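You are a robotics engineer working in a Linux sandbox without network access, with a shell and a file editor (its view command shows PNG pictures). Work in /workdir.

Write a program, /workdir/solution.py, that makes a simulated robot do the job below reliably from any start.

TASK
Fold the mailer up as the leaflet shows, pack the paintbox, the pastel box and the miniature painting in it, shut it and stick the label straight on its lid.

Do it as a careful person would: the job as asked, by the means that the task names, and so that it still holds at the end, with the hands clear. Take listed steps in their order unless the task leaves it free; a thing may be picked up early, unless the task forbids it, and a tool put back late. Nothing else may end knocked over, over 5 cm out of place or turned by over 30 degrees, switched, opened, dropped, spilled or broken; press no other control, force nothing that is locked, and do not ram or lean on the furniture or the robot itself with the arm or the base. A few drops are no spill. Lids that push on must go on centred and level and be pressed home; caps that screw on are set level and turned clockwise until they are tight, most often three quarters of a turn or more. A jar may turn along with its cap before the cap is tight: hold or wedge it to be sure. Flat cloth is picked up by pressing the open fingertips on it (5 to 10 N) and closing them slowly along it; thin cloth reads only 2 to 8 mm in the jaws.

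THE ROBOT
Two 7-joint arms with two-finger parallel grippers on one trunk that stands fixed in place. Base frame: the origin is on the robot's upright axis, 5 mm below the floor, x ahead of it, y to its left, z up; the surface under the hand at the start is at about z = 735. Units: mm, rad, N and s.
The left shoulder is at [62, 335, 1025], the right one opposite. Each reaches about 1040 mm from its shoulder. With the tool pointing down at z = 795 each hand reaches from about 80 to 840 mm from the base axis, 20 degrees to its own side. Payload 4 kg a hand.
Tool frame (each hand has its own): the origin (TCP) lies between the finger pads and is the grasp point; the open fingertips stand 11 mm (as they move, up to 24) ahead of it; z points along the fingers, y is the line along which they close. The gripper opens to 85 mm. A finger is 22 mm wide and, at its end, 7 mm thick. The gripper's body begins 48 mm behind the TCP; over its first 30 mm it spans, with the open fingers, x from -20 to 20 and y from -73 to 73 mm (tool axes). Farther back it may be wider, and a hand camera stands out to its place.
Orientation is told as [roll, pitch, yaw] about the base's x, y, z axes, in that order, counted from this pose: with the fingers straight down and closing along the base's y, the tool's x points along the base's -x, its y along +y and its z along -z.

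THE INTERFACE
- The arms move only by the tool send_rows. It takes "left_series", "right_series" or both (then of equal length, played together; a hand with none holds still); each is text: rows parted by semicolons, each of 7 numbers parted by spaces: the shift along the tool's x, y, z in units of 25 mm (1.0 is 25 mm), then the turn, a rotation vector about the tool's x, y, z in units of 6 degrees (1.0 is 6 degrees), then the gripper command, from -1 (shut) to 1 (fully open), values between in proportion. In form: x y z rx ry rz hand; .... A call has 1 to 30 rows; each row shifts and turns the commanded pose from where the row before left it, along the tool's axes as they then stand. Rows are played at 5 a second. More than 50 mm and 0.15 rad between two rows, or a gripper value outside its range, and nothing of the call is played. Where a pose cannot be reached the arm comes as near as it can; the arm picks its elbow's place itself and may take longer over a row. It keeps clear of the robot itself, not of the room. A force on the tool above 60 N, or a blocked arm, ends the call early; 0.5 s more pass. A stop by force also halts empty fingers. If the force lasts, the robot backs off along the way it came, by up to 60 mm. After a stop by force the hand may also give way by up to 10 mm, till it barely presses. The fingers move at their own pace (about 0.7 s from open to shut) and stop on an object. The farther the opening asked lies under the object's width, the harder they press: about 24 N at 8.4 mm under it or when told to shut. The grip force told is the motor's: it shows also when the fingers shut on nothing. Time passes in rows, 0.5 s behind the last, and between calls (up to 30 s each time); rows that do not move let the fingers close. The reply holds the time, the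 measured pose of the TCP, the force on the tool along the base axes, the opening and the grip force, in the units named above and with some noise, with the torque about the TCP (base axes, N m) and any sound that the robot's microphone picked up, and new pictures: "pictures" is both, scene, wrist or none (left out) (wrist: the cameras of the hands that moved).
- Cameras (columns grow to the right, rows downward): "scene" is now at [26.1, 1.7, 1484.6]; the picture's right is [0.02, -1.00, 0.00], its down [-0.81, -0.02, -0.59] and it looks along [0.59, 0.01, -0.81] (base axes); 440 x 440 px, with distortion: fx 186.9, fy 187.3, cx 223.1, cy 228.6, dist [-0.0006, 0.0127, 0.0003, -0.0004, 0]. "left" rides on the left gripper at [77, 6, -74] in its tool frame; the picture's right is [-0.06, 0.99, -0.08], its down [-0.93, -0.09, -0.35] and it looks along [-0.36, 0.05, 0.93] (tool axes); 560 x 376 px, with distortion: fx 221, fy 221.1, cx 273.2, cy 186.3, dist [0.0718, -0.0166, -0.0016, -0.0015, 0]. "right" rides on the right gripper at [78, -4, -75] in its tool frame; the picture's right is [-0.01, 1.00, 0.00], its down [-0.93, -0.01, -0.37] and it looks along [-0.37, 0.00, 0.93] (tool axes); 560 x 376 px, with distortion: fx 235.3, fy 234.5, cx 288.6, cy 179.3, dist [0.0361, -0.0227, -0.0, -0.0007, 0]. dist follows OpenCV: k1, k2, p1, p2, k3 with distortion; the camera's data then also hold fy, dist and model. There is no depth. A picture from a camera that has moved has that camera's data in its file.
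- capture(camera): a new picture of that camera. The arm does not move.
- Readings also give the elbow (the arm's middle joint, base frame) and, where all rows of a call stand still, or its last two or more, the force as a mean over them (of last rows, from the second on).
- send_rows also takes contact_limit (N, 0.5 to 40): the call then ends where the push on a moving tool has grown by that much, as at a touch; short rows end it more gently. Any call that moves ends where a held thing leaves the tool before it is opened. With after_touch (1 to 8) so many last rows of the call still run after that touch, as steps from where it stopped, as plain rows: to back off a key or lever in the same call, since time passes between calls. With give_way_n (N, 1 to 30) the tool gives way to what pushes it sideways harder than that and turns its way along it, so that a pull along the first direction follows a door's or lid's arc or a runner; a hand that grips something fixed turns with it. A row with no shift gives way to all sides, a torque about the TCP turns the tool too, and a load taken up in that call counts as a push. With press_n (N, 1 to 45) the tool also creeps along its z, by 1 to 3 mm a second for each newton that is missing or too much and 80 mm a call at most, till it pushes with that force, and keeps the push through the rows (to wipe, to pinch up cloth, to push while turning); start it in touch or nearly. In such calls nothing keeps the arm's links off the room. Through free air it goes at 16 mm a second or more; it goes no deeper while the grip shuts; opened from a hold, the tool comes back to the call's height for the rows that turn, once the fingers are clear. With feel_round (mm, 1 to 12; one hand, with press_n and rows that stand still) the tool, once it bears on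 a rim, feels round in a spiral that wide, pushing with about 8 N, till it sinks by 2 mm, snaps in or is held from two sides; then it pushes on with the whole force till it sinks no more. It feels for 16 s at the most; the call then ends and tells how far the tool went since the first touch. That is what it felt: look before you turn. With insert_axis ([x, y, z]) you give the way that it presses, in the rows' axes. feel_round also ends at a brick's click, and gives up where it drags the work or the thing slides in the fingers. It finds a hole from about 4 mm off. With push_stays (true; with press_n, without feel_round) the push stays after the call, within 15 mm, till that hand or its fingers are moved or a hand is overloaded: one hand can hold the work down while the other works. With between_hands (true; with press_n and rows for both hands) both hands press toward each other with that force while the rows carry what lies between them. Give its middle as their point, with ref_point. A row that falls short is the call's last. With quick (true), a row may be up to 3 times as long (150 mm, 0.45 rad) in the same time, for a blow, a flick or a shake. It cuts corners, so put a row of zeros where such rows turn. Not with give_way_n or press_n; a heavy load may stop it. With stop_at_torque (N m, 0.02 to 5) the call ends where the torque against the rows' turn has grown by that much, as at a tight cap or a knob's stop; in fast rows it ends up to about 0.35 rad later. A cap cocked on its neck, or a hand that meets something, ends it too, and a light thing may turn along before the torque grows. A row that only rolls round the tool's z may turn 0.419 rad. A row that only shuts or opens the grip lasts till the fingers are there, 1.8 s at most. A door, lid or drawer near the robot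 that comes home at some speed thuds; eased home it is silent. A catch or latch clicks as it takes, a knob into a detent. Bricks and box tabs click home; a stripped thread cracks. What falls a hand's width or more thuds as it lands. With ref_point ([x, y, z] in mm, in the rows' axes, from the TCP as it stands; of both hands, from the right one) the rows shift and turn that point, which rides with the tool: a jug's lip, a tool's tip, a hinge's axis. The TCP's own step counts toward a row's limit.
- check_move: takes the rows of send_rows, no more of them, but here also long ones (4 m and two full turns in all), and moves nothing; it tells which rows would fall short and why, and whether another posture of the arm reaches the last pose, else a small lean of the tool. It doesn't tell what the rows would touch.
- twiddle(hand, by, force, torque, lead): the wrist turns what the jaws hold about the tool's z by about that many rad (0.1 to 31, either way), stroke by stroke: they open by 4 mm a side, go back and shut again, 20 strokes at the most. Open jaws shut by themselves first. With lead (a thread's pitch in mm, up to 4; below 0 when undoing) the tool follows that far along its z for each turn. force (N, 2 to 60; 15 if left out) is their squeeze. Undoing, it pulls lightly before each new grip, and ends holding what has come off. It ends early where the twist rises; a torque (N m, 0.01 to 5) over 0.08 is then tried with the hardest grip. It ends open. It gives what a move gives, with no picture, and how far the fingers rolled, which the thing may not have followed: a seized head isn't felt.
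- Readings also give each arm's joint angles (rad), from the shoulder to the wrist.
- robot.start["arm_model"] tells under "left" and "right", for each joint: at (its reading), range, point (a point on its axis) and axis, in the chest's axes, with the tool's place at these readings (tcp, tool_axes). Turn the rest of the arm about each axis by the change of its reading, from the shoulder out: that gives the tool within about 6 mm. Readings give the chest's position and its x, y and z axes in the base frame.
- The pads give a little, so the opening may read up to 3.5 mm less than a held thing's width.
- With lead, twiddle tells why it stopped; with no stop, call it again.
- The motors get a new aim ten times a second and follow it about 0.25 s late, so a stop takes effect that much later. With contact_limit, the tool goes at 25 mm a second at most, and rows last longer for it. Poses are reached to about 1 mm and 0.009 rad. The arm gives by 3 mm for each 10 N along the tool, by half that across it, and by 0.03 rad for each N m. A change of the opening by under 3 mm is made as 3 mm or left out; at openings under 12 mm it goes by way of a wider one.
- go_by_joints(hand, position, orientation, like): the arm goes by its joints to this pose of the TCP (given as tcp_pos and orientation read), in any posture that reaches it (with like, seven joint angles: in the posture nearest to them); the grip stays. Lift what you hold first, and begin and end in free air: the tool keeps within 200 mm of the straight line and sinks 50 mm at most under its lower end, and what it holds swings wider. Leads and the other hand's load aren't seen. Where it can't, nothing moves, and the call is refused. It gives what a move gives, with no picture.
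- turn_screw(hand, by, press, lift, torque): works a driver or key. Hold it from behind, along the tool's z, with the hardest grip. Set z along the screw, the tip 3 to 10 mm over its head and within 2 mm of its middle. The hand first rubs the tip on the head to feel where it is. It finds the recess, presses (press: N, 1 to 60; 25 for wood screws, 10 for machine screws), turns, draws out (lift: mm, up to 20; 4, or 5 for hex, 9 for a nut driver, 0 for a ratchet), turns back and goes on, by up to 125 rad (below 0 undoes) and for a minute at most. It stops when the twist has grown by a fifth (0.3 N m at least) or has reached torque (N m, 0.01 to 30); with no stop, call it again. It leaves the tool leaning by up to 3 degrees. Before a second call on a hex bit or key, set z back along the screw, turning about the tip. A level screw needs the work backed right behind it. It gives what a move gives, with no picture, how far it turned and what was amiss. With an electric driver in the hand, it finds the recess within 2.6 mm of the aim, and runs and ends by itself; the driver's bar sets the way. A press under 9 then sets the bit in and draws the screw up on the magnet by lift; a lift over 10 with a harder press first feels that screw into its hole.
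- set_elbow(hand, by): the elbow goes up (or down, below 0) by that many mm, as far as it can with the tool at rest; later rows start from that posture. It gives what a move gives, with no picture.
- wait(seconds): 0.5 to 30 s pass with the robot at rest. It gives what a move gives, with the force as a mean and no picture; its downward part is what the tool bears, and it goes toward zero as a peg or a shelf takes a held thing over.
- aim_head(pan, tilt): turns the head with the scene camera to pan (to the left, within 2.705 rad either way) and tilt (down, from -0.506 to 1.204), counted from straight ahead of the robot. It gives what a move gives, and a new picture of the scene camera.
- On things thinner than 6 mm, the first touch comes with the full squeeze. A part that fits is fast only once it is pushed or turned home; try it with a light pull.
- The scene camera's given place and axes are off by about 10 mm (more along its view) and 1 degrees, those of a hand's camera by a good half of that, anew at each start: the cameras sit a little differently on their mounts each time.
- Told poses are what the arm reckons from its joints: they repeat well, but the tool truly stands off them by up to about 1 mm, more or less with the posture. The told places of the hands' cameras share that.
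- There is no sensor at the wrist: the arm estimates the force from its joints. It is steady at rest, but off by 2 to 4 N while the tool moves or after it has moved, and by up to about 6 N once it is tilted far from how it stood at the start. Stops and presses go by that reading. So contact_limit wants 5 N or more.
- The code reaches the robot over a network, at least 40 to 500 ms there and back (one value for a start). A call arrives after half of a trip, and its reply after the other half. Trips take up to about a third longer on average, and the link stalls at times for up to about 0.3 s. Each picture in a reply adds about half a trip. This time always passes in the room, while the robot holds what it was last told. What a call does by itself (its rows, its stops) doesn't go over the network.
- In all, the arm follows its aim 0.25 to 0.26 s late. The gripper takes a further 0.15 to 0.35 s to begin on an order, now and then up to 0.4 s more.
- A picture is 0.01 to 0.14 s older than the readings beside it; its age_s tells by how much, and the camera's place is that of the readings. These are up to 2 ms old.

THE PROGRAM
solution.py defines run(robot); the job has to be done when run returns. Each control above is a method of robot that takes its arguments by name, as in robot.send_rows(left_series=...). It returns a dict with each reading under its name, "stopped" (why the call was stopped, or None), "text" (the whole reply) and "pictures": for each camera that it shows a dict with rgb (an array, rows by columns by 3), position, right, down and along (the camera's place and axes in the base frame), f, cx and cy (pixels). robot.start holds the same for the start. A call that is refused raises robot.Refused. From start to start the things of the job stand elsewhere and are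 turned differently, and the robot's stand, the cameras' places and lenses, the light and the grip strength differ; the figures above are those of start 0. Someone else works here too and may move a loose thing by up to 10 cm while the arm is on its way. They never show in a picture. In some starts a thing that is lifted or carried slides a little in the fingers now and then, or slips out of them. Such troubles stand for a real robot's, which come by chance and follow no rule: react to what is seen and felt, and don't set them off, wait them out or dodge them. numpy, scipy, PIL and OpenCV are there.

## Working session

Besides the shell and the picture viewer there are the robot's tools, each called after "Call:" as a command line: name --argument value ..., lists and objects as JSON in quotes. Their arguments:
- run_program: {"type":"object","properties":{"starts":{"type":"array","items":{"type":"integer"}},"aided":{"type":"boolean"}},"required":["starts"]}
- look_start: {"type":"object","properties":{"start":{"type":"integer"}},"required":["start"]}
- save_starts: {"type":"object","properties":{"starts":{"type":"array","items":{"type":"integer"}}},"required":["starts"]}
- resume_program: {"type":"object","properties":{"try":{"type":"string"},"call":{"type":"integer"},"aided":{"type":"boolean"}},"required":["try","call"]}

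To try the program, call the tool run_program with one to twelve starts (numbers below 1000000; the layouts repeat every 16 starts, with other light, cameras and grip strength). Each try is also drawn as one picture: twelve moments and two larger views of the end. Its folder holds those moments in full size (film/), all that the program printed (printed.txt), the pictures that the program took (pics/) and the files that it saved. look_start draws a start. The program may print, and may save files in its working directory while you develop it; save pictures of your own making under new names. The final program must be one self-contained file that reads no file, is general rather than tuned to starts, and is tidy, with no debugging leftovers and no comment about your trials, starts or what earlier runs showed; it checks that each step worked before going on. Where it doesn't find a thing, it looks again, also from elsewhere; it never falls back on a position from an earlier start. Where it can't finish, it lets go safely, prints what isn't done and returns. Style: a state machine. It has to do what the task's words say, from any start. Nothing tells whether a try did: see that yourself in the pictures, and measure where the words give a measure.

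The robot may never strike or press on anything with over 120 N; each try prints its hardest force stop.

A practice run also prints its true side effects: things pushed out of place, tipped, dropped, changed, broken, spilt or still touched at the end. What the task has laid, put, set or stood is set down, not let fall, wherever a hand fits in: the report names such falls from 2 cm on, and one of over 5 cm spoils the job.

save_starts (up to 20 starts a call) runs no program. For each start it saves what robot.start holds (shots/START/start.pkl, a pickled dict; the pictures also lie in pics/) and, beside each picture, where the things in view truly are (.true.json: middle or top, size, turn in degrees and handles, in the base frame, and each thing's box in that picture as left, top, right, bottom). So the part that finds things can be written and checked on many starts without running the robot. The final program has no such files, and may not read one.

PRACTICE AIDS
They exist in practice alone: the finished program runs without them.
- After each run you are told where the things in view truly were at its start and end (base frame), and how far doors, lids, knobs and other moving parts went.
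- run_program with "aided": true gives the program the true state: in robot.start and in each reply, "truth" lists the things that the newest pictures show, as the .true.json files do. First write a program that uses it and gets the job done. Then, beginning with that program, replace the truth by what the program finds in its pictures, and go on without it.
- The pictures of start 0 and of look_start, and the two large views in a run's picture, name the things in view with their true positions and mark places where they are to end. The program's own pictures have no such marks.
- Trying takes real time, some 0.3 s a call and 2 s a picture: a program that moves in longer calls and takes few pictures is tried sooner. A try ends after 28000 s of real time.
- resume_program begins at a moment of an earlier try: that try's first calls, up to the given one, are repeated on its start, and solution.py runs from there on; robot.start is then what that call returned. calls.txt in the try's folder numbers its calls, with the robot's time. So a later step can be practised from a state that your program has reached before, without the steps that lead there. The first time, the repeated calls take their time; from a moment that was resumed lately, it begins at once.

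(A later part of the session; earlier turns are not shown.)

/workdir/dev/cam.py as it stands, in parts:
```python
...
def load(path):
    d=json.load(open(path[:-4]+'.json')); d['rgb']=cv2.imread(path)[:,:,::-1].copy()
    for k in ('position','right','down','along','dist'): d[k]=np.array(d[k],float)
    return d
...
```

```bash
cd /workdir && cat dev/steps.py
```

```text
HAND={1:'right',-1:'left'}
def low(pose):
    p,R,g=pose
    return min((p+R@V(x,y,tipz(g)))[2] for x in (-11,11) for y in (-g/2-5.5,g/2+5.5))
def lift(pose,z): return (pose[0]+Z*z,pose[1],pose[2])
def onto(pose,z): return lift(pose,z-low(pose))
def shift(pose,d): return (pose[0]+d,pose[1],pose[2])
def walk(E,n,t,g,roll,pre=4,yaw=9,L=110,pitch=45):
    """E edge point of finger A; n inward; t from B to A"""
    Rb=frame(-Z,n); sg=np.sign(Rb[:,1]@t); w=g/2+2.7
    def RR(y,r,p): return rot(np.cross(n,Z),p)@rot(np.cross(t,n),y)@rot(np.cross(t,Z),r)@Rb
    def P(off,along,y,r,p,z,pre):
        q=T(E+t*along,RR(y,r,p),g,off); h=z-low(q)
        return shift(q,Z*h+n*(pre+max(h-2,0)**2/2/L))
    A=V(11,w*sg,-2); B=V(11,-w*sg,-2-2*w*np.tan(rad(roll))); d=-2*w/cosd(roll)
    return dict(hover=P(A,0,yaw,-1,-2,40,-10),near=[P(A,0,yaw,-1,-2,6,-8)],
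      push=[P(A,0,yaw,-1,-2,-0.2,-5),P(A,0,yaw,-1,-2,-0.2,pre)],
      roll=[P(A,0,yaw,roll*k/3,0,0.8,pre) for k in (1,2,3)],
      swap=[P(A,0,0,roll,0,0.8,pre),P(B,d,-yaw,roll,0,0.8,pre)],
      under=[P(B,d,-yaw,roll/2,2,0.8,pre),P(B,d,-yaw,0,6,0.8,pre),P(B,d,0,0,18,0.8,pre),P(B,d,0,0,32,0.8,pre),P(B,d,0,0,pitch,0.8,pre+2)])
def pinpose(s,xy,g,lean,roll,z):
    R=rot(X,-roll)@rot(Y,s*lean)@frame(-Z,-s*X)
    return onto(T(V(*xy,0),R,g,V(-11,0,0)),z)
def level(b,s,xy):
    R=frame(-Z,-s*X); h=HAND[s]
    b.do(h,[T(V(*xy,60),R,0),T(V(*xy,8),R,0)])
    b.do(h,T(V(*xy,-8),R,0),step=2,contact_limit=5); b.o[2]+=b.tip(h)[2]; log('origin',b.o,b.th['mailer']['yaw'])
    b.do(h,T(V(*xy,50),R,0))
def dowalk(b,h,w,cam=None):
    b.do(h,[w['hover']]+w['near'])
    for k in ('push','roll','swap','under'):
        b.do(h,w[k],step=4,rstep=0.07,settle=1); b.show(k,h,cam)
def pinY(s,xy,lean,rock,z,cam=1):
    """closed finger, stiff along y; rock>0 leans to +y"""
    R=rot(X,-rock)@rot(Y,s*lean)@frame(-Z,cam*Y)
    return onto(T(V(*xy,0),R,0),z)
def pin(b,h,pose,F=30,lat=(0,0),hov=50):
    b.do(h,[lift(pose,hov),lift(pose,6)])
    d=b.comp(h)@V(*lat,-F)
    b.do(h,[pose,shift(pose,d)],step=4,settle=2); return d
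def touch(p,n,R,g,gap=0):
    """fingertip centre over p, its most advanced corner on the plane through p; n = push direction"""
    adv=max((R@V(x,y,0))@n for x in (-11,11) for y in (-g/2-5.5,g/2+5.5))
    return T(p-n*(adv+gap),R,g)
def frontpt(a,r,x): return V(x,-57.5-r*cosd(a)-1.5*sind(a),1.5+r*sind(a)-1.5*cosd(a))
def backpt(a,r,x): return frontpt(a,r,x)*V(1,-1,1)
def front1(b,s,x):
    R=rot(X,45)@frame(-Z,Y)
    def F(a): return T(frontpt(a,69.6,x),R,44,V(11,0,-14)) if a<=45 else T(frontpt(a,55.6,x),R,44,V(11,0,0))
    b.do(HAND[s],[F(a) for a in (28,36,45,55,66)],step=6,settle=1); b.show('f66',None,HAND[s])
    b.do(HAND[s],[F(45),F(30),shift(F(30),V(0,-25,-5)),shift(F(30),V(0,-30,40))],step=12); b.show('frel',None,HAND[s])
def backpose(s,a,u=0):
    pitch=np.interp(a,[8,90,130],[45,45,25]); yaw=np.interp(a,[25,70],[0,12])
    R=rot(X,-np.interp(a,[100,130],[0,10]))@rot(Z,s*yaw)@rot(Y,s*pitch)@frame(-Z,-s*X)
    x=np.interp(a,[8,20,70,130],[80,74,66,55])*(1-u); r=np.interp(a,[8,30],[205,203])*(1-u)+62*u; n=V(0,-sind(a),cosd(a))
    g=np.interp(a,[8,25],[14,0])
    c=np.array([R@V(i,j,-k) for i in (-11,11) for j in (-6-g/2,6+g/2) for k in range(36)])
    adv=(c[x+s*c[:,0]<83]@n).max()
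    return T(backpt(a,r,s*x)-n*adv,R,g)
def frontpose(s,a):
    R=rot(X,np.interp(a,[30,90,150],[28,20,12]))@frame(-Z,-s*X)
    r=np.interp(a,[30,60,110,150],[66,58,52,62]); n=V(0,sind(a),cosd(a)); d=V(0,-cosd(a),sind(a))
    c=np.array([R@V(i,j*(6 if k<5 else 13),-k) for i in (-11,11) for j in (-1,1) for k in range(36)])
    c=c-d*(c@d).min()*(a<90)*np.interp(a,[60,90],[1,0])*0
    adv=(c[r+c@d<69.6]@n).max()
    return T(frontpt(a,r,s*26)-n*adv,R,0)
def bear(b,h,pose,n=7,fmax=30):
    b.do(h,pose,step=5)
    for i in range(n):
        e=pose[0]-b.meas(h)[0]; d=b.at(h)[0]+0.7*e-pose[0]; f=np.linalg.norm(np.linalg.solve(b.comp(h),d))
        b.do(h,shift(pose,d*min(1,fmax/f)),step=4,settle=3); log('   bear',e,round(f))
def stage1(b,s):
    M,P=HAND[s],HAND[-s]
    p=(-s*50,49)
    d=pin(b,P,pinY(-s,p,30,6,3),34)
    w=walk(V(s*25,-127.1,0),Y,s*X,44,16)
    b.do(M,lift(w['hover'],30))
    dowalk(b,M,w)
    b.do(P,[shift(pinY(-s,p,30,r,3),d) for r in (0,-9)],rstep=0.07)
    front1(b,s,0)
    b.by(P,V(0,0,50),step=15)
    b.snap(M); b.truthframe()
    pin(b,P,pinpose(-s,(-s*10,-12),0,30,-10,3),36)
def sidept(s,x0,a,r,y): return V(s*(x0+r*cosd(a)+1.5*sind(a)),y,1.5+r*sind(a)-1.5*cosd(a))
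def about(pose,c,R): return (c+R@(pose[0]-c),R@pose[1],pose[2])
def winggrip(s,a,l,w,g,r=28,y=192):
    q=T(V(s*(87+r),y,1.5),frame(-s*X,Y),g)
    q=about(q,V(s*87,0,1.5),rot(Y,-s*w)); q=about(q,V(0,127.7,1.5),rot(X,l)); return about(q,V(0,57.5,1.5),rot(X,a))

def back(b,s):
    M,P=HAND[s],HAND[-s]
    w=walk(V(s*83,275,0),-s*X,Y,14,30,yaw=14,pre=3.5,L=300)
    b.do(M,[lift(b.at(M),60),shift(w['hover'],V(s*110,-300,80)),shift(w['hover'],V(s*60,-60,60))])
    dowalk(b,M,w,M)
    b.do(M,[backpose(s,a) for a in range(10,41,3)],step=15,settle=1); b.show('b40',M,P)
    b.do(M,[backpose(s,a) for a in range(45,101,5)],step=25,settle=1); b.show('b100',M,P)
    b.do(M,[backpose(s,a) for a in range(94,43,-10)],step=40); b.show('b50',M,P)
    b.do(P,[lift(b.at(P),40)],step=10)
    pin(b,P,onto(T(V(-s*164,0,0),rot(Y,-s*40)@frame(-Z,Y),0),3),45,(0,1)); b.show('pin',P,P)
    b.do(M,[backpose(s,a) for a in range(50,131,8)],step=30,settle=1); b.show('b130',M,P)
    b.do(M,[backpose(s,130,1),backpose(s,138,1)],step=15)
    bear(b,M,backpose(s,149,1)); b.show('b149',M,P)
    b.do(M,[backpose(s,135,1),backpose(s,128,1),backpose(s,128)]+[backpose(s,a) for a in range(120,69,-10)],step=30); b.show('rel',M,P)

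# ---- card model: name: (parent, hinge point, outward direction, outline) in the flat blank's frame
def _panels():
    P={'base':(None,(0,0),(0,1),[(-98,-57.5),(98,-57.5),(98,57.5),(-98,57.5)]),
       'front':('base',(0,-57.5),(0,-1),[(95,-57.5),(-95,-57.5),(-95,-127.1),(95,-127.1)]),
       'back':('base',(0,57.5),(0,1),[(-95,57.5),(95,57.5),(95,127.7),(-95,127.7)]),
       'lid':('back',(0,127.7),(0,1),[(-87,127.7),(87,127.7),(87,239),(-87,239)]),
       'tuck':('lid',(0,239),(0,1),[(-83,239),(83,239),(83,281),(77,297),(61,303),(-61,303),(-77,297),(-83,281)])}
    for s in (1,-1):
        m=lambda pts,t=1:[(s*x,t*y) for x,y in pts]
        for t,w in ((-1,'front'),(1,'back')): P['ear',s,t]=(w,(s*95,0),(s,0),m([(95,61),(149,61),(149,112),(125,125),(95,126)],t))
        P['wing',s]=('lid',(s*87,0),(s,0),m([(87,130),(100,131),(120,143),(135,160),(148,180),(148,215),(87,232)]))
        P['outer',s]=('base',(s*98,0),(s,0),m([(98,-59),(168,-59),(168,59),(98,59)]))
        P['top',s]=(('outer',s),(s*168,0),(s,0),m([(168,-56),(175,-55),(175,55),(168,56)]))
        P['inner',s]=(('top',s),(s*175,0),(s,0),m([(175,-55),(243.5,-52),(243.5,52),(175,55)]))
    return P
PANELS=_panels(); CARD={}
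def placed(ang):
    out={None:(np.eye(3),V(0,0,1.5))}
    for k,(par,h,d,_) in PANELS.items():
        R,t=out[par]; S=rot(V(d[1],-d[0],0),ang.get(k) or 0); h=V(*h,0); out[k]=(R@S,t+R@(h-S@h))
    return out
FINGER=np.array([V(i,j*(6 if k<5 else 13),-k) for i in (-11,0,11) for j in (-1,0,1) for k in range(40)])
def sidetool(s,lean,yaw=0): return rot(Z,-s*yaw)@rot(Y,s*lean)@frame(-Z,-Y)
def earpose(s,t,e,wall,gap=0):
    if t>0: R=rot(X,-np.interp(e,[10,60],[22,0]))@sidetool(s,np.interp(e,[10,50,100,150],[45,52,50,40]),np.interp(e,[50,150],[0,36]))
    else: R=rot(X,np.interp(e,[10,70],[10,0]))@sidetool(s,np.interp(e,[0,80],[0,25]),np.interp(e,[0,80],[-20,0]))
    Q,o=placed({'front':wall,'back':wall,('ear',s,t):e})['ear',s,t]
    c0=V(s*(95+np.interp(e,[30,80,110,150],[45,38,38,44])),t*(57.5+12),0); c=FINGER@R.T@Q+c0
    adv=c[s*c[:,0]<149,2].max(); p=o+Q@(c0-Z*(1.5+adv+gap)); p[2]=6.5-(FINGER@R[2]).min()
    return T(p,R,0)
def basepin(s,xy,lean=30): return onto(T(V(*xy,0),sidetool(s,lean),0),3)
def ears(b,s,top=150,dwell=10):
    M,P=HAND[s],HAND[-s]
    for t,w in ((1,'back'),(-1,'front')):
        CARD['ear',s,t]=-10
        p0=earpose(s,t,-10,CARD[w],10)
        b.do(M,[shift(p0,V(s*50,0,30)),shift(p0,V(s*35,0,0)),p0]); b.show('pre',M,M)
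        CARD['ear',s,t]=None
        for e0,e1 in ((-10,top),): b.do(M,[earpose(s,t,e,CARD[w]) for e in np.linspace(e0,e1,20)],step=10,settle=1); b.show('ear%d'%e1,M,M)
        wait(b,dwell)
        b.do(M,[earpose(s,t,e,CARD[w]) for e in np.linspace(top,70,6)]+[shift(earpose(s,t,70,CARD[w]),V(s*65,0,20))],step=20); b.show('rel',M,M)
        CARD['ear',s,t]=88
def pads(g,sides=(-1,1)): return np.array([V(i,j*(g/2+w*(6 if k<5 else 13)),-k) for i in (-11,11) for j in sides for w in (0,1) for k in range(40)])
def flappose(s,a):
    R=rot(Y,s*45)@frame(-Z,rot(Z,s*np.interp(a,[45,85],[0,90]))@(-s*X)); g=np.interp(a,[8,25],[14,0])
    Q,o=placed({('outer',s):a})['outer',s]; c0=V(s*np.interp(a,[8,25,60,90],[240,232,228,215]),np.interp(a,[20,80],[0,-10]),0)
    c=pads(g)@R.T@Q+c0; adv=c[s*c[:,0]<243.5,2].max()
    return T(o+Q@(c0-Z*(1.5+adv)),R,g)
def rolltool(s,lam,tilt): return rot(Y,s*lam)@rot(X,tilt)@frame(-Z,-Y)
def rollpose(s,f,rho=36,gap=0.5):
    lam=min(45,90-f/2); u=np.clip(f/140,0,1); R=rolltool(s,lam,26*u); up=-np.sign(R[0,1])*s
    Q,o=placed({('outer',s):90,('top',s):min(f,70),('inner',s):max(f-70,0)})['inner',s]
    adv=(pads(0,[up])@R.T@Q)[:,2].max(); p=o+Q@V(s*(175+rho),-10+30*u,-1.5-adv)
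    g=(99.5+gap-s*p[0])/cosd(lam)
    if f<90: g=max(g,np.interp(f,[0,60],[30,60]))
    return T(p,R,g,V(0,up*g/2,0))
def side(b,s):
    M,P=HAND[s],HAND[-s]
    w=walk(V(s*243.5,8,0),-s*X,Y,14,30,yaw=14,pre=3.5,L=145)
    b.do(M,[T(V(s*250,0,80),sidetool(s,20,-45),0),w['hover']])
    CARD['outer',s]=None
    dowalk(b,M,w)
    for a0,a1 in ((8,25),(25,90)): b.do(M,[flappose(s,a) for a in np.linspace(a0,a1,9)],step=14,settle=1); b.show('flap%d'%a1,M,M)
    for a0,a1 in ((0,90),(90,166)): b.do(M,[rollpose(s,a) for a in np.linspace(a0,a1,12)],step=8,settle=2); b.show('roll%d'%a1,M,M)
    p=T(V(s*95,20,18),rolltool(s,0,26),18)
    b.do(M,p,step=5,settle=1); b.show('down',M,M)
    b.do(M,(None,None,4),settle=3); b.show('pinch',M,M); p=b.at(M)
    for F in (35,50,60,35): b.do(M,shift(p,b.comp(M)@V(0,0,-F)-Z*4),step=2,settle=2); b.show('press',M,M)
    CARD.update({('outer',s):90,('top',s):90,('inner',s):90})
TRAY={'front':90,'back':89,'lid':1,**{(k,s):90 for k in ('outer','top','inner') for s in (1,-1)},**{('ear',s,t):90 for s in (1,-1) for t in (1,-1)}}
def pack(b):
    h='left'; z=3
    for name in ('miniature painting','pastel box','paintbox'):
        b.snap('scene'); t=b.th[name]; c=b.W.T@(t['centre']-b.o); L,Wd,H=t['size']; yaw=t['yaw']-np.degrees(np.arctan2(b.W[1,0],b.W[0,0]))
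        if name=='paintbox': Rp=rot(X,5)@frame(-Z,-X); Rg=rot(Z,(yaw+90)%180-90)@frame(-Z,-X); y=-9; b.do(h,[T(V(-300,0,200),frame(-Z,d),60) for d in (X,Y)])
        else: Rp=rot(X,12)@frame(-Z,-Y); Rg=rot(Z,(yaw-90+10)%180-10)@Rp; y=-2
        g=T(V(c[0],c[1],6),Rg,Wd); op=(g[0],g[1],Wd+28)
        b.do(h,[lift(op,130),op],settle=1); b.do(h,(None,None,0),settle=3); b.show('grip',h)
        p=T(V(0,y,6+z),Rp,Wd); p=(p[0],p[1],0)
        b.do(h,[lift(b.at(h),130),shift(p,V(-200,-70,130-z)),shift(p,V(0,-70,130-z)),shift(p,V(0,-20,85-z)),shift(p,V(0,0,70-z))]); b.show('over',h,h)
        b.do(h,lift(p,1),step=12,settle=1); b.show('down',h,h)
        b.do(h,(None,None,Wd+8),settle=3); p=b.at(h)
        b.do(h,[lift(p,75-z),shift(p,V(0,-70,130-z)),shift(p,V(-200,-70,130-z))],step=25); b.show('out',h,h); z+=H
def holdwall(b,s):
    h=HAND[s]; R=rolltool(s,0,32); p=T(V(s*95,-22,42),R,10); op=(p[0],R,36)
    b.do(h,[shift(op,V(s*20,-75,70)),shift(op,V(0,-28,45)),op],step=20,settle=1); b.do(h,(None,None,0),settle=3)
    b.by(h,b.comp(h)@V(0,0,-8),settle=1); b.show('hold',h)
def leavewall(b,s):
    h=HAND[s]; b.do(h,(*b.meas(h),None)); b.do(h,(None,None,30),settle=3); p=b.at(h)
    b.do(h,[shift(p,V(0,-28,45)),shift(p,V(s*20,-75,70))],step=20)
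def wingpose(s,e,gap=0):
    R=rot(X,np.interp(e,[0,50,100,160],[-5,0,15,25]))@sidetool(s,np.interp(e,[40,160],[62,45]))
    Q,o=placed({**CARD,('wing',s):e})['wing',s]; c0=V(s*(87+np.interp(e,[20,70,120,160],[50,42,42,52])),190,0); c=FINGER@R.T@Q+c0
    adv=c[s*c[:,0]<148,2].max()
    return T(o+Q@(c0-Z*(1.5+adv+gap)),R,0)
def wing(b,s,top=162,dwell=10):
    h=HAND[s]; p0=wingpose(s,0,12)
    b.do(h,[shift(p0,V(s*110,-100,20)),shift(p0,V(s*70,0,10)),p0]); b.show('pre',h,h); CARD['wing',s]=None
    b.do(h,[wingpose(s,e) for e in np.linspace(0,top,20)],step=10,settle=1); b.show('wing',h,h); wait(b,dwell)
    b.do(h,[wingpose(s,e) for e in np.linspace(top,75,6)]+[shift(wingpose(s,75),V(s*65,-30,20))],step=20); b.show('rel',h,h); CARD['wing',s]=95
def tuckpose(s,a,g,out=0,lean=75):
    Q,o=placed({**CARD,'tuck':a})['tuck']; R=frame(V(-s*sind(lean),-cosd(lean),0),Y)
    p=T(o+Q@(V(s*60,239+42,0)-R[:,2]*out),Q@R,3)
    return (p[0],p[1],g)
def tuck(b,s,top=95,dwell=8):
    h=HAND[s]
    b.do(h,[tuckpose(s,0,50,110),tuckpose(s,0,50)],settle=1); b.show('pre',h,h); CARD['tuck']=None
    b.do(h,(None,None,0),settle=3); b.show('grip',h,h)
    for a0,a1 in ((0,30),(30,top)): b.do(h,[tuckpose(s,a,0) for a in np.linspace(a0,a1,8)],settle=1); b.show('tuck',None,h)
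    wait(b,dwell)
    b.do(h,[tuckpose(s,a,0) for a in np.linspace(top,60,5)]); b.do(h,(None,None,30),settle=2)
    b.do(h,tuckpose(s,60,30,90)); b.show('rel',h,h); CARD['tuck']=55
def lidpt(L,Tk,r,panel):
    Q,o=placed({**CARD,'lid':L,'tuck':Tk})[panel]; return o+Q@V(0,239+r,-1.5)
def shuttool(s,tilt): return rot(X,tilt)@frame(-Z,-s*X)
def diepose(s,L,Tk,gap,r=45):
    t0=np.interp(L,[0,20],[-20,-35])
    R=shuttool(s,t0+L); rear=np.sign(R[1,1]); B=lidpt(L,Tk,r,'tuck')+X*s*40
    n=rot(X,L+CARD['back']-90)@Y; g=(lidpt(L,Tk,0,'lid')-B)@n/(rear*R[:,1]@n)+gap
    return T(B,R,g,V(0,-rear*g/2,0))
def lidpose(s,L,tilt,g,a=30):
    R=shuttool(s,tilt); rear=np.sign(R[1,1])
    return T(lidpt(L,0,-a,'lid')+X*s*40,R,g,V(0,rear*g/2,0))
def shut(b,s):
    h=HAND[s]; o=HAND[-s]
    p0=diepose(s,0,52,30)
    b.do(h,[lift(b.at(h),60),shift(p0,V(s*60,0,70)),lift(p0,25)],settle=1); b.show('pre',h,o); CARD['lid']=None
    b.do(h,[diepose(s,0,a,np.interp(a,[52,100],[30,15])) for a in np.linspace(52,110,8)],step=6,settle=1); b.show('t110',h,o)
    b.do(h,diepose(s,0,110,0),step=3,settle=2); b.show('die',h,o)
    for a0,a1 in ((0,25),(25,50),(50,62)): b.do(h,[diepose(s,a,110,0) for a in np.linspace(a0,a1,7)],settle=1); b.show('lid%d'%a1,h,o)
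    b.do(h,[lidpose(s,62,35,55),lidpose(s,62,20,70),lidpose(s,64,10,70)],step=6,settle=1); b.show('open',h,o)
    b.do(h,[lidpose(s,a,10,70) for a in (70,76,82,86,91)],step=5,settle=1); b.show('down',h,o)
    b.by(h,b.comp(h)@V(0,0,-15),step=2,settle=2); b.show('press',h,o); wait(b,10)
    b.by(h,Z*60,step=5,settle=2); b.show('up',h,o)
def labeltool(psi,pitch,cam=1):
    """approach from the left for psi>0"""
    d=V(sind(psi),cosd(psi),0)
    return rot(X,-pitch)@frame(d,cam*np.cross(d,Z))
```

```bash
cd /workdir && cat dev/fake.py dev/kin.py dev/cam.py dev/dry.py dev/mk.sh dev/lg.sh; ls runs; ls shots/0 shots/0/pics; nproc; free -g
```

```text
import sys,json,pickle,numpy as np
sys.path.insert(0,'/workdir/dev')
from kin import *
R0=np.diag([-1.,1,-1])
WT=np.ones(7); NULL=0.0; LIM=0.0
def ik(m,chest,q,p,R,it=12):
    lo,hi=np.array(m['range']).T; q=np.array(q,float)
    for i in range(it):
        c,Q,P,A=fk(m,q,chest)
        e=np.r_[(p-c)/1000,0.3*Rot.from_matrix(R@Q.T).as_rotvec()]
        if np.abs(e).max()<2e-5: break
        J=np.vstack([np.cross(A,c-P).T/1000,0.3*A.T]); w=WT.copy()
        for k in range(3):
            dq=w*(J.T@np.linalg.solve((J*w)@J.T+1e-4*np.eye(6),e))
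            bad=((q+dq>hi)|(q+dq<lo))&(w>0)&((q>=hi-1e-6)|(q<=lo+1e-6))
            if not bad.any(): break
            w[bad]=0
        q=np.clip(q+dq,lo,hi)
    c,Q,P,A=fk(m,q,chest)
    return q,np.linalg.norm(p-c),np.linalg.norm(Rot.from_matrix(R@Q.T).as_rotvec())
class Fake:
    class Refused(Exception): pass
    def __init__(s,n):
        s.start=pickle.load(open(f'/workdir/shots/{n}/start.pkl','rb')); s.m=s.start['arm_model']; s.ch=s.start['chest position']
        s.truth=json.load(open(f'/workdir/shots/{n}/pics/000_scene.true.json'))['things']; s.start['truth']=s.truth
        s.q={h:np.array(s.start[h+'_joint angles']) for h in s.m}; s.t=0; s.hist=[]; s.rows=[]
        s.c={h:[np.array(s.start[h+'_tcp_pos']),Rot.from_euler('xyz',s.start[h+'_orientation']).as_matrix()@R0,85] for h in s.m}
    def reply(s,text=''):
        r=dict(t=s.t,text=text,stopped=None)
        for h in s.m: r.update({h+'_tcp_pos':s.c[h][0].tolist(),h+'_orientation':Rot.from_matrix(s.c[h][1]@R0).as_euler('xyz').tolist(),h+'_force':[0,0,0],h+'_wrist_torque':[0,0,0],h+'_gripper_force':0,h+'_opening':s.c[h][2],h+'_joint angles':s.q[h].tolist()})
        s.hist.append(r); return r
    def send_rows(s,left_series=None,right_series=None,**kw):
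        ser={h:np.array([r.split() for r in v.split(';')],float) for h,v in (('left',left_series),('right',right_series)) if v}
        for i in range(len(next(iter(ser.values())))):
            s.t+=0.2; text=''
            for h,v in ser.items():
                p,R,g=s.c[h]; r=v[i]; s.c[h]=[p+R@r[:3]*25,R@Rot.from_rotvec(r[3:6]*np.radians(6)).as_matrix(),(r[6]+1)*42.5]
                s.q[h],e,a=ik(s.m[h],s.ch,s.q[h],*s.c[h][:2])
                if e>3 or a>0.03:
                    text=f'{h} hand out of reach row {i} {e:.0f} {a:.2f} {s.q[h].round(2)}'; s.c[h][:2]=fk(s.m[h],s.q[h],s.ch)[:2]; s.c[h][1]=Rot.from_matrix(s.c[h][1]).as_matrix()
            s.rows.append((len(s.hist)+1,{h:(*s.c[h],s.q[h]) for h in s.m},dict(s.card)))
            if text: return s.reply(text)
        s.t+=0.8; return s.reply()
    def capture(s,camera):
        s.hist.append(s.hist[-1] if s.hist else s.start); return dict(truth=s.truth,pictures={camera:None})
    def wait(s,seconds): s.t+=seconds; return s.reply()
import numpy as np, pickle
from scipy.spatial.transform import Rotation as Rot
def fk(m,q,chest):
    R=np.eye(3); t=np.array(chest,float); P=[];A=[]
    for p,a,d in zip(np.array(m['point']),np.array(m['axis']),np.array(q)-m['at']):
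        P.append(R@p+t); A.append(R@a); S=Rot.from_rotvec(a*d).as_matrix(); t=t+R@(p-S@p); R=R@S
    return R@m['tcp']+t, R@np.array(m['tool_axes']).T, np.array(P), np.array(A)
import numpy as np, cv2, json
def load(path):
    d=json.load(open(path[:-4]+'.json')); d['rgb']=cv2.imread(path)[:,:,::-1].copy()
    for k in ('position','right','down','along','dist'): d[k]=np.array(d[k],float)
    return d
def project(c,P):
    d=np.asarray(P,float)-c['position']; z=d@c['along']; x=(d@c['right'])/z; y=(d@c['down'])/z
    k1,k2,p1,p2,k3=c['dist']; r=x*x+y*y; g=1+k1*r+k2*r*r+k3*r**3
    u=c['f']*(x*g+2*p1*x*y+p2*(r+2*x*x))+c['cx']; v=c['fy']*(y*g+p1*(r+2*y*y)+2*p2*x*y)+c['cy']
    bad=(z<=1)|(r>3.2)
    return np.stack([np.where(bad,-999,u),np.where(bad,-999,v)],-1)
def rect(c,o,ex,ey,xr,yr,s):
    X,Y=np.meshgrid(np.arange(xr[0],xr[1],1/s),np.arange(yr[1],yr[0],-1/s))
    uv=project(c,np.array(o)+X[...,None]*np.array(ex)+Y[...,None]*np.array(ey)).astype(np.float32)
    return cv2.remap(c['rgb'],uv[...,0],uv[...,1],cv2.INTER_CUBIC)
import sys,os; sys.path.insert(0,'/workdir/dev')
from fake import *
src=open('/workdir/solution.py').read(); os.chdir('/tmp')
f=Fake(int(sys.argv[1]) if len(sys.argv)>1 else 15); ns={}; exec(src,ns); S=ns['STATE']; f.card=ns['CARD']
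if S:
    for h in f.m: f.q[h]=np.array(S['last'][h+'_joint angles']); f.c[h]=[np.array(S['cmd'][h][0]),np.array(S['cmd'][h][1]),S['cmd'][h][2]]
    f.truth[0]['centre']=S['o']; f.truth[0]['yaw']=np.degrees(np.arctan2(S['W'][1][0],S['W'][0][0]))
try: ns['run'](f)
except SystemExit: pass
np.set_printoptions(precision=2)
print(''.join(l for l in open('/tmp/log.txt') if 'reach' in l),'t',f.t)
for h in f.m: q=np.array([r[1][h][3] for r in f.rows]); print(h,'min',q.min(0),'max',q.max(0))
def cloud(p,R,g,sp=12):
    tz=ns['tipz'](g); w=g/2; B=[]
    for s in (-1,1): B+=[(-11,11,s*w,s*(w+6),tz-37,tz),(-11,11,s*w,s*(w+13),tz-39,tz-5),(-14,14,s*w,s*(w+30),tz-52,tz-44),(-18,18,s*20,s*(46+.66*w),(tz-48-65)/2-4,(tz-48-65)/2+4)]
    B+=[(-20,20,-62-.3*w,62+.3*w,-85,-60),(-20,20,-30,30,-85,-50),(-56,38,-38,38,-122,-83),(70,98,-20,20,-120,-85),(0,75,-45,45,-175,-135),(-40,40,-40,40,-260,-122),(-50,50,-50,50,-360,-260)]
    P=np.vstack([np.stack(np.meshgrid(*[np.linspace(b[i],b[i+1],int(abs(b[i+1]-b[i])/sp)+2) for i in (0,2,4)]),-1).reshape(-1,3) for b in B])
    P=P[~((P[:,2]<-82)&(P[:,2]>-134)&(P[:,0]>-41)&(P[:,0]<41)&(np.hypot(P[:,0],P[:,1])>42)&((P[:,2]<-86)|(abs(P[:,0])>20)))&~((P[:,0]<-41)&(abs(P[:,1])>22)&(P[:,2]>-125))]
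    return p+P@R.T,P
from scipy.spatial import cKDTree
n0=S['n'] if S else 0; z0=S['o'][2] if S else f.truth[0]['foot_top_z'][0]; hh=[];zz=[]
for n,r,_ in f.rows[::2]:
    (a,pa),(b,pb)=cloud(*r['left'][:3]),cloud(*r['right'][:3]); hh.append((round(cKDTree(a).query(b)[0].min()),n+n0)); zz.append((round(min(a[pa[:,2]<-20,2].min(),b[pb[:,2]<-20,2].min())-z0),n+n0))
print('hand-hand',min(hh),'body-table',min(zz))

import cv2
if S:
    o,W=np.array(S['o']),np.array(S['W']); DT={}
    for k,v in ns['PANELS'].items():
        m=np.ones((800,800),np.uint8); cv2.fillPoly(m,[np.round(np.array(v[3])+400).astype(np.int32)],0); DT[k]=cv2.distanceTransform(m,cv2.DIST_L2,5)
    worst={}
    for n,r,card in f.rows:
        if not card: continue
        pl=ns['placed'](card)
        for h in r:
            a,pa=cloud(*r[h][:3],sp=5); a=(a-o)@W; keep=(a[:,2]<280)&(abs(a[:,0])<270); a=a[keep]; pa=pa[keep]
            for k,v in ns['PANELS'].items():
                j=k; act=False
                while j: act|=(j in card and card[j] is None); j=ns['PANELS'][j][0]
                if act or k=='base': continue
                c=(a-pl[k][1])@pl[k][0]; m=(abs(c[:,2])<12)&(abs(c[:,:2])<390).all(1); c=c[m]
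                if not len(c): continue
                d=np.hypot(DT[k][(c[:,1]+400.5).astype(int),(c[:,0]+400.5).astype(int)],np.maximum(abs(c[:,2])-1.5,0)); i=d.argmin()
                if d[i]<worst.get((n+n0,h[0],k),(8,))[0]: worst[n+n0,h[0],k]=(round(float(d[i]),1),pa[m][i].round().tolist())
    agg={}
    for k,v in worst.items(): agg.setdefault(k[1:],[]).append((v[0],k[0],v[1]))
    for k,v in agg.items(): print('near',k,min(v),'calls',[x[1] for x in v])
#!/bin/bash
# mk.sh [try call] < body
cd /workdir
if [ -n "$1" ]; then echo "STATE=$(grep -h "^{\"n\": $2," runs/$1_*/data.txt | tail -1)" > /tmp/st.py; else echo "STATE=None" > /tmp/st.py; fi
cat /tmp/st.py dev/lib1.py dev/steps.py - > solution.py; python3 -c "import ast;ast.parse(open('solution.py').read())"
#!/bin/bash
cd /workdir; for d in $(ls -d runs/*|tail -${1:-1}); do echo $d; cat $d/log.txt | sed -z 's/\n     / /g' | sed 's/  */ /g; s/\[ /[/g' | cut -c1-${2:-330}; done
002_start13
003_start13
004_start13
005_start13
006_start13
007_start13
008_start13
009_start13
010_start13
011_start13
012_start13
013_start13
014_start13
015_start13
016_start13
017_start15
018_start15
019_start15
020_start15
021_start15
022_start15
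023_start15
024_start15
025_start15
026_start15
027_start15
028_start15
029_start15
030_start15
031_start15
032_start15
033_start15
034_start15
035_start15
036_start15
037_start15
038_start15
039_start15
040_start15
041_start15
042_start15
043_start15
044_start15
045_start15
046_start15
047_start15
048_start15
049_start15
050_start15
051_start15
052_start15
shots/0:
pics
start.pkl

shots/0/pics:
000_left.json
000_left.png
000_left.true.json
000_right.json
000_right.png
000_right.true.json
000_scene.json
000_scene.png
000_scene.true.json
2
               total        used        free      shared  buff/cache   available
Mem:               3           0           3           0           0           3
Swap:              0           0           0
```

```bash
cd /workdir && python3 -c "
import pickle,json
d=pickle.load(open('shots/0/start.pkl','rb'))
for k,v in d.items():
    if k=='pictures':
        for c,p in v.items(): print(c,{a:(b if a!='rgb' else b.shape) for a,b in p.items()})
    else: print(k,repr(v)[:900])
"; cat shots/0/pics/*scene*.true.json | head -c 4000; ls runs/051_start15 runs/051_start15/pics | head -40
```

```text
stopped None
text 't: 0.0\nleft_tcp_pos: [482.0, 402.6, 1045.5]\nleft_orientation: [-0.001, -0.002, -0.002]\nleft_force: [0.0, 0.0, 0.0]\nleft_wrist_torque: [0.0, 0.0, 0.0]\nleft_opening: 85.2\nleft_gripper_force: 0.1\nleft_joint angles: [0.332, 0.33, 0.709, 1.529, -0.22, 1.36, -2.745]\nleft_elbow: [194.9, 290.9, 1421.0]\nright_tcp_pos: [458.7, -39.5, 989.0]\nright_orientation: [0.0, 0.0, -0.005]\nright_force: [0.0, 0.0, 0.0]\nright_wrist_torque: [0.0, 0.0, 0.0]\nright_opening: 85.2\nright_gripper_force: 0.1\nright_joint angles: [0.433, 0.504, -0.314, 1.401, 0.157, 1.258, 2.379]\nright_elbow: [245.9, -251.1, 1393.9]\nchest position: [0.1, 0.2, 1024.7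]\nchest axes: [[1.0, -0.0003, 0.0], [0.0003, 1.0, 0.0], [0.0, 0.0, 1.0]]\nhead pan, tilt: [0.021, 0.941]'
t 0.0
left_tcp_pos [482.0, 402.6, 1045.5]
left_orientation [-0.001, -0.002, -0.002]
left_force [0.0, 0.0, 0.0]
left_wrist_torque [0.0, 0.0, 0.0]
left_opening 85.2
left_gripper_force 0.1
left_joint angles [0.332, 0.33, 0.709, 1.529, -0.22, 1.36, -2.745]
left_elbow [194.9, 290.9, 1421.0]
right_tcp_pos [458.7, -39.5, 989.0]
right_orientation [0.0, 0.0, -0.005]
right_force [0.0, 0.0, 0.0]
right_wrist_torque [0.0, 0.0, 0.0]
right_opening 85.2
right_gripper_force 0.1
right_joint angles [0.433, 0.504, -0.314, 1.401, 0.157, 1.258, 2.379]
right_elbow [245.9, -251.1, 1393.9]
chest position [0.1, 0.2, 1024.7]
chest axes [[1.0, -0.0003, 0.0], [0.0003, 1.0, 0.0], [0.0, 0.0, 1.0]]
head pan, tilt [0.021, 0.941]
scene {'position': array([  26.1,    1.7, 1484.6]), 'right': array([ 0.0208, -0.9998,  0.    ]), 'down': array([-0.8078, -0.0168, -0.5892]), 'along': array([ 0.5891,  0.0122, -0.808 ]), 'f': 186.9, 'cx': 223.1, 'cy': 228.6, 'fy': 187.3, 'dist': array([-0.0006,  0.0127,  0.0003, -0.0004,  0.    ]), 'model': 'radial', 'age_s': 0.049, 'rgb': (440, 440, 3)}
right {'position': array([ 380.7,  -40.8, 1063.8]), 'right': array([0.0174, 0.9998, 0.0011]), 'down': array([ 0.9285, -0.0166,  0.3708]), 'along': array([ 0.3707, -0.0055, -0.9287]), 'f': 235.3, 'cx': 288.6, 'cy': 179.3, 'fy': 234.5, 'dist': array([ 0.0361, -0.0227, -0.    , -0.0007,  0.    ]), 'model': 'radial', 'age_s': 0.032, 'rgb': (376, 560, 3)}
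left {'position': array([ 405.2,  408.8, 1119.8]), 'right': array([0.0619, 0.995 , 0.0774]), 'down': array([ 0.9313, -0.0854,  0.3542]), 'along': array([ 0.3591,  0.0503, -0.932 ]), 'f': 221.0, 'cx': 273.2, 'cy': 186.3, 'fy': 221.1, 'dist': array([ 0.0718, -0.0166, -0.0016, -0.0015,  0.    ]), 'model': 'radial', 'age_s': 0.04, 'rgb': (376, 560, 3)}
arm_model {'left': {'at': [0.33161, 0.33074, 0.70878, 1.52978, -0.21991, 1.35996, -2.74488], 'range': [[-3.05433, 3.05433], [-2.19911, 2.19911], [-3.05433, 3.05433], [0.03491, 2.53073], [-3.05433, 3.05433], [-2.04204, 2.04204], [-3.05433, 3.05433]], 'point': [[60.0, 330.0, -128.4], [61.8, 335.1, 0.0], [128.4, 318.9, 199.0], [195.1, 290.8, 396.6], [385.4, 363.5, 352.0], [481.1, 403.3, 330.0], [481.6, 402.9, 162.6]], 'axis': [[0.0, 0.0, -1.0], [0.3255, 0.9455, 0.0], [0.307, -0.1057, 0.9458], [-0.335, 0.9182, 0.2114], [0.9027, 0.377, -0.2075], [-0.3859, 0.9226, -0.0022], [0.0026, -0.0013, -1.0]], 'slides': [False, False, False, False, False, False, False], 'tcp': [482.0, 402.7, 20.5], 'tool_axes': [[-1.0, 0.0006, -0.0026], [0.0006, 1.0, -0.0013], [0.0026, -0.0013, -1.0]]}, 'right': {'at': [0.43319, 0.50492, -0.31346, 1.40167, 0.15673, 1.25891, 2.37888], 'range': [[-3.05433, 3.05433], [-2.19911, 2.199
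{"time_s": 0.0, "things": [{"name": "mailer", "centre": [557.0, 91.0, 737.0], "size": [196.0, 115.0, 3.0], "yaw": -127.0, "tilt": 0, "foot_top_z": [735.0, 738.0], "box": [184, 216, 230, 252]}, {"name": "paintbox", "centre": [356.0, 318.0, 744.0], "size": [118.0, 49.0, 17.0], "yaw": 103.0, "tilt": 0, "foot_top_z": [735.0, 752.0], "box": [136, 261, 166, 278]}, {"name": "mailer inside", "top": [560.0, 89.0, 738.0], "size": [152.0, 88.0], "yaw": -127.0}, {"name": "pastel box", "centre": [559.0, 418.0, 743.0], "size": [65.0, 45.0, 16.0], "yaw": 17.0, "tilt": 0, "foot_top_z": [735.0, 751.0], "box": [136, 225, 146, 238]}, {"name": "miniature painting", "centre": [462.0, 380.0, 743.0], "size": [72.0, 48.0, 15.0], "yaw": 172.0, "tilt": 0, "foot_top_z": [735.0, 750.0], "box": [135, 240, 151, 256]}, {"name": "label", "centre": [511.0, -239.0, 810.0], "size": [100.0, 95.0, 0.0], "yaw": -100.0, "tilt": 0, "foot_top_z": [809.0, 811.0], "box": [267, 224, 290, 244]}, {"name": "mailer right wall top", "centre": [453.0, -45.0, 737.0], "moves": "turns", "axis": [-0.79, 0.61, 0.0], "pivot": [455.0, -43.0, 737.0], "now": 0.0, "shut_open": [90.0, 0.0], "box": [227, 244, 242, 261]}, {"name": "mailer right outer wall", "centre": [476.0, -15.0, 737.0], "moves": "turns", "axis": [-0.79, 0.61, 0.0], "pivot": [497.0, 13.0, 737.0], "now": -0.0, "shut_open": [90.0, 0.0], "box": [215, 236, 242, 261]}, {"name": "mailer right inner wall", "centre": [430.0, -75.0, 737.0], "handles": [[413.0, -97.0, 737.0]], "moves": "turns", "axis": [-0.79, 0.61, 0.0], "pivot": [451.0, -48.0, 737.0], "now": 0.0, "shut_open": [90.0, 0.0], "box": [228, 245, 254, 269]}, {"name": "mailer right back ear", "centre": [556.0, -60.0, 737.0], "handles": [[541.0, -73.0, 737.0]], "moves": "turns", "axis": [-0.79, 0.61, 0.0], "pivot":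 [573.0, -41.0, 737.0], "now": 0.0, "shut_open": [90.0, 0.0], "box": [230, 227, 244, 241]}, {"name": "mailer right front ear", "centre": [411.0, 51.0, 737.0], "handles": [[402.0, 33.0, 737.0]], "moves": "turns", "axis": [-0.79, 0.61, 0.0], "pivot": [425.0, 72.0, 737.0], "now": -0.0, "shut_open": [90.0, 0.0], "box": [205, 252, 222, 267]}, {"name": "label feeder", "centre": [546.0, -245.0, 773.0], "size": [120.0, 118.0, 75.0], "yaw": -100.0, "tilt": 0, "foot_top_z": [735.0, 810.0], "box": [262, 216, 292, 246]}, {"name": "mailer back wall", "centre": [631.0, 35.0, 737.0], "moves": "turns", "axis": [-0.61, -0.79, 0.0], "pivot": [603.0, 56.0, 737.0], "now": -0.0, "shut_open": [90.0, 0.0], "box": [201, 209, 238, 235]}, {"name": "mailer front wall", "centre": [484.0, 147.0, 737.0], "moves": "turns", "axis": [0.61, 0.79, 0.0], "pivot": [511.0, 126.0, 737.0], "now": 0.0, "shut_open": [90.0, 0.0], "box": [175, 231, 214, 263]}, {"name": "mailer right lid wing", "centre": [634.0, -110.0, 737.0], "handles": [[626.0, -138.0, 737.0]], "moves": "turns", "axis": [-0.79, 0.61, 0.0], "pivot": [649.0, -88.0, 737.0], "now": 0.0, "shut_open": [90.0, 0.0], "box": [237, 214, 255, 227]}, {"name": "mailer lid", "centre": [703.0, -20.0, 737.0], "moves": "turns", "axis": [-0.61, -0.79, 0.0], "pivot": [658.0, 14.0, 737.0], "now": -0.0, "shut_open": [90.0, 0.0], "box": [211, 200, 248, 225]}]}runs/051_start15:
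calls.txt
data.txt
film
film.png
log.txt
pics
printed.txt
solution.py

runs/051_start15/pics:
449_right.json
449_right.png
452_right.json
452_right.png
454_right.json
454_right.png
456_right.json
456_right.png
458_right.json
458_right.png
460_right.json
460_right.png
463_right.json
463_right.png
465_right.json
465_right.png
467_right.json
467_right.png
470_right.json
470_right.png
472_right.json
472_right.png
```

```bash
cd /workdir && ls pics; cat dev/mont.py dev/crop.py; python3 dev/mont.py /tmp/m.png 1 4 $(for i in $(seq 0 15); do echo shots/$i/pics/000_scene.png; done); cat runs/051_start15/solution.py | tail -40; cat runs/050_start15/solution.py | tail -25;  cat runs/049_start15/solution.py | tail -25
```

```text
a.png
all_scene.png
b.png
c.png
d.png
import sys,cv2,numpy as np
# mont.py out scale cols [-r] files
out,sc,cols=sys.argv[1],float(sys.argv[2]),int(sys.argv[3]); fs=sys.argv[4:]
rot='-r' in fs; fs=[f for f in fs if f!='-r']
ims=[]
for f in fs:
    im=cv2.imread(f)
    if 'scene' in f or 'film' in f: im=im[60:436] if im.shape[0]==440 else im
    elif rot: im=im[::-1,::-1]
    im=cv2.resize(im,None,fx=sc,fy=sc,interpolation=cv2.INTER_CUBIC if sc>1 else cv2.INTER_AREA)
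    cv2.putText(im,f.split('/')[-1][:-4],(4,16),0,0.5,(0,255,255),1); ims.append(im)
H=max(i.shape[0] for i in ims);W=max(i.shape[1] for i in ims)
rows=(len(ims)+cols-1)//cols
g=np.zeros((rows*H,cols*W,3),np.uint8)
for k,i in enumerate(ims): g[k//cols*H:k//cols*H+i.shape[0],k%cols*W:k%cols*W+i.shape[1]]=i
cv2.imwrite(out,g)
import sys,cv2,numpy as np
# crop.py out scale cols x0 x1 y0 y1 files
out,sc,cols=sys.argv[1],float(sys.argv[2]),int(sys.argv[3]); x0,x1,y0,y1=map(int,sys.argv[4:8]); fs=sys.argv[8:]
ims=[cv2.resize(cv2.imread(f)[y0:y1,x0:x1],None,fx=sc,fy=sc,interpolation=cv2.INTER_CUBIC) for f in fs]
for i,f in zip(ims,fs): cv2.putText(i,f.split('/')[-1][:-4],(4,16),0,0.5,(0,255,255),1)
ims+=[ims[0]*0]*(-len(ims)%cols)
cv2.imwrite(out,np.vstack([np.hstack(ims[k:k+cols]) for k in range(0,len(ims),cols)]))
def lidpt(L,Tk,r,panel):
    Q,o=placed({**CARD,'lid':L,'tuck':Tk})[panel]; return o+Q@V(0,239+r,-1.5)
def shuttool(s,tilt): return rot(X,tilt)@frame(-Z,-s*X)
def diepose(s,L,Tk,gap,r=45):
    t0=np.interp(L,[0,20],[-20,-35])
    R=shuttool(s,t0+L); rear=np.sign(R[1,1]); B=lidpt(L,Tk,r,'tuck')+X*s*40
    n=rot(X,L+CARD['back']-90)@Y; g=(lidpt(L,Tk,0,'lid')-B)@n/(rear*R[:,1]@n)+gap
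    return T(B,R,g,V(0,-rear*g/2,0))
def lidpose(s,L,tilt,g,a=30):
    R=shuttool(s,tilt); rear=np.sign(R[1,1])
    return T(lidpt(L,0,-a,'lid')+X*s*40,R,g,V(0,rear*g/2,0))
def shut(b,s):
    h=HAND[s]; o=HAND[-s]
    p0=diepose(s,0,52,30)
    b.do(h,[lift(b.at(h),60),shift(p0,V(s*60,0,70)),lift(p0,25)],settle=1); b.show('pre',h,o); CARD['lid']=None
    b.do(h,[diepose(s,0,a,np.interp(a,[52,100],[30,15])) for a in np.linspace(52,110,8)],step=6,settle=1); b.show('t110',h,o)
    b.do(h,diepose(s,0,110,0),step=3,settle=2); b.show('die',h,o)
    for a0,a1 in ((0,25),(25,50),(50,62)): b.do(h,[diepose(s,a,110,0) for a in np.linspace(a0,a1,7)],settle=1); b.show('lid%d'%a1,h,o)
    b.do(h,[lidpose(s,62,35,55),lidpose(s,62,20,70),lidpose(s,64,10,70)],step=6,settle=1); b.show('open',h,o)
    b.do(h,[lidpose(s,a,10,70) for a in (70,76,82,86,91)],step=5,settle=1); b.show('down',h,o)
    b.by(h,b.comp(h)@V(0,0,-15),step=2,settle=2); b.show('press',h,o); wait(b,10)
    b.by(h,Z*60,step=5,settle=2); b.show('up',h,o)
def labeltool(psi,pitch,cam=1):
    """approach from the left for psi>0"""
    d=V(sind(psi),cosd(psi),0)
    return rot(X,-pitch)@frame(d,cam*np.cross(d,Z))
def run(robot):
    b=Bot(robot); h='left'
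    def sh(t):
        b.snap('right'); l=b.new.get('label',{}); b.show(t); log('      ',l and b.W.T@(l['centre']-b.o),l.get('foot_top_z'),l.get('tilt'),l.get('yaw'))
    b.o=V(491,-16,726.1); b.W=rot(Z,-85.3)
    P=lambda z,p,dy=0: T(V(1,-36+dy,72+z),labeltool(60,p),0)
    b.go(left=[lift(b.at(h),30),shift(P(90,10),V(60,60,0)),P(75,10)],right=lift(b.at('right'),100))
    Rr=rot(Y,15)@frame(-Z,-X)
    b.do('right',T(V(110,10,150),Rr,0),settle=2); sh('hover')
    for z in (45,35,27,22):
        b.do(h,P(z,15,2),step=3,settle=3); sh('z%d'%z)
    b.do('right',[T(V(60,35,100),Rr,0),onto(T(V(60,35,0),Rr,0),76)]); b.by('right',V(0,0,-7),step=2,settle=3); sh('press')
    b.do(h,(None,None,12),settle=3); sh('open')
    for i in range(3): b.by(h,V(-4,-9,2),step=3,settle=3); sh('back')
    R=shuttool(s,tilt); rear=np.sign(R[1,1])
    return T(lidpt(L,0,-a,'lid')+X*s*40,R,g,V(0,rear*g/2,0))
def shut(b,s):
    h=HAND[s]; o=HAND[-s]
    p0=diepose(s,0,52,30)
    b.do(h,[lift(b.at(h),60),shift(p0,V(s*60,0,70)),lift(p0,25)],settle=1); b.show('pre',h,o); CARD['lid']=None
    b.do(h,[diepose(s,0,a,np.interp(a,[52,100],[30,15])) for a in np.linspace(52,110,8)],step=6,settle=1); b.show('t110',h,o)
    b.do(h,diepose(s,0,110,0),step=3,settle=2); b.show('die',h,o)
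    for a0,a1 in ((0,25),(25,50),(50,62)): b.do(h,[diepose(s,a,110,0) for a in np.linspace(a0,a1,7)],settle=1); b.show('lid%d'%a1,h,o)
    b.do(h,[lidpose(s,62,35,55),lidpose(s,62,20,70),lidpose(s,64,10,70)],step=6,settle=1); b.show('open',h,o)
    b.do(h,[lidpose(s,a,10,70) for a in (70,76,82,86,91)],step=5,settle=1); b.show('down',h,o)
    b.by(h,b.comp(h)@V(0,0,-15),step=2,settle=2); b.show('press',h,o); wait(b,10)
    b.by(h,Z*60,step=5,settle=2); b.show('up',h,o)
def labeltool(psi,pitch,cam=1):
    """approach from the left for psi>0"""
    d=V(sind(psi),cosd(psi),0)
    return rot(X,-pitch)@frame(d,cam*np.cross(d,Z))
def run(robot):
    b=Bot(robot); h='left'
    def sh(t):
        b.snap('right'); l=b.new.get('label',{}); f=b.new.get('label feeder',{}); b.show(t,h); log('      ',l.get('centre'),l.get('foot_top_z'),l.get('tilt'),l.get('yaw'),f.get('centre'))
    b.by(h,V(0,-3,25),step=4,settle=3); sh('up'); b.snap('left')
    b.do(h,T(V(-29,-38,55),labeltool(60,10),0),settle=4); sh('p10'); b.snap('left')
    b.do(h,T(V(-29,-38,55),labeltool(60,0),0),settle=4); sh('p0'); b.snap('left')
    b.do(h,T(V(-29,-38,75),rot(Y,25)@labeltool(60,0),0),settle=4); sh('r25'); b.snap('left'); b.snap('scene')
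def shut(b,s):
    h=HAND[s]; o=HAND[-s]
    p0=diepose(s,0,52,30)
    b.do(h,[lift(b.at(h),60),shift(p0,V(s*60,0,70)),lift(p0,25)],settle=1); b.show('pre',h,o); CARD['lid']=None
    b.do(h,[diepose(s,0,a,np.interp(a,[52,100],[30,15])) for a in np.linspace(52,110,8)],step=6,settle=1); b.show('t110',h,o)
    b.do(h,diepose(s,0,110,0),step=3,settle=2); b.show('die',h,o)
    for a0,a1 in ((0,25),(25,50),(50,62)): b.do(h,[diepose(s,a,110,0) for a in np.linspace(a0,a1,7)],settle=1); b.show('lid%d'%a1,h,o)
    b.do(h,[lidpose(s,62,35,55),lidpose(s,62,20,70),lidpose(s,64,10,70)],step=6,settle=1); b.show('open',h,o)
    b.do(h,[lidpose(s,a,10,70) for a in (70,76,82,86,91)],step=5,settle=1); b.show('down',h,o)
    b.by(h,b.comp(h)@V(0,0,-15),step=2,settle=2); b.show('press',h,o); wait(b,10)
    b.by(h,Z*60,step=5,settle=2); b.show('up',h,o)
def labeltool(psi,pitch,cam=1):
    """approach from the left for psi>0"""
    d=V(sind(psi),cosd(psi),0)
    return rot(X,-pitch)@frame(d,cam*np.cross(d,Z))
def run(robot):
    b=Bot(robot); h='left'
    def sh(t):
        b.snap('right'); l=b.new.get('label',{}); f=b.new.get('label feeder',{}); b.show(t,h); log('      ',l.get('centre'),l.get('foot_top_z'),l.get('tilt'),f.get('centre'))
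    R=labeltool(60,0); p=T(V(-29,-38,0),R,0); op=(p[0],R,20)
    b.do(h,[shift(b.at(h),V(-20,-20,0)),shift(op,-R[:,2]*20),op],settle=1); b.do(h,p,settle=4); sh('grip')
    for a in (10,20,30):
        b.do(h,about(p,V(0,-16,0),rot(X,-a)),rstep=0.07,settle=3); sh('a%d'%a)
    for i in range(8):
        b.by(h,V(0,0,4),step=2,settle=4); sh('up')
```

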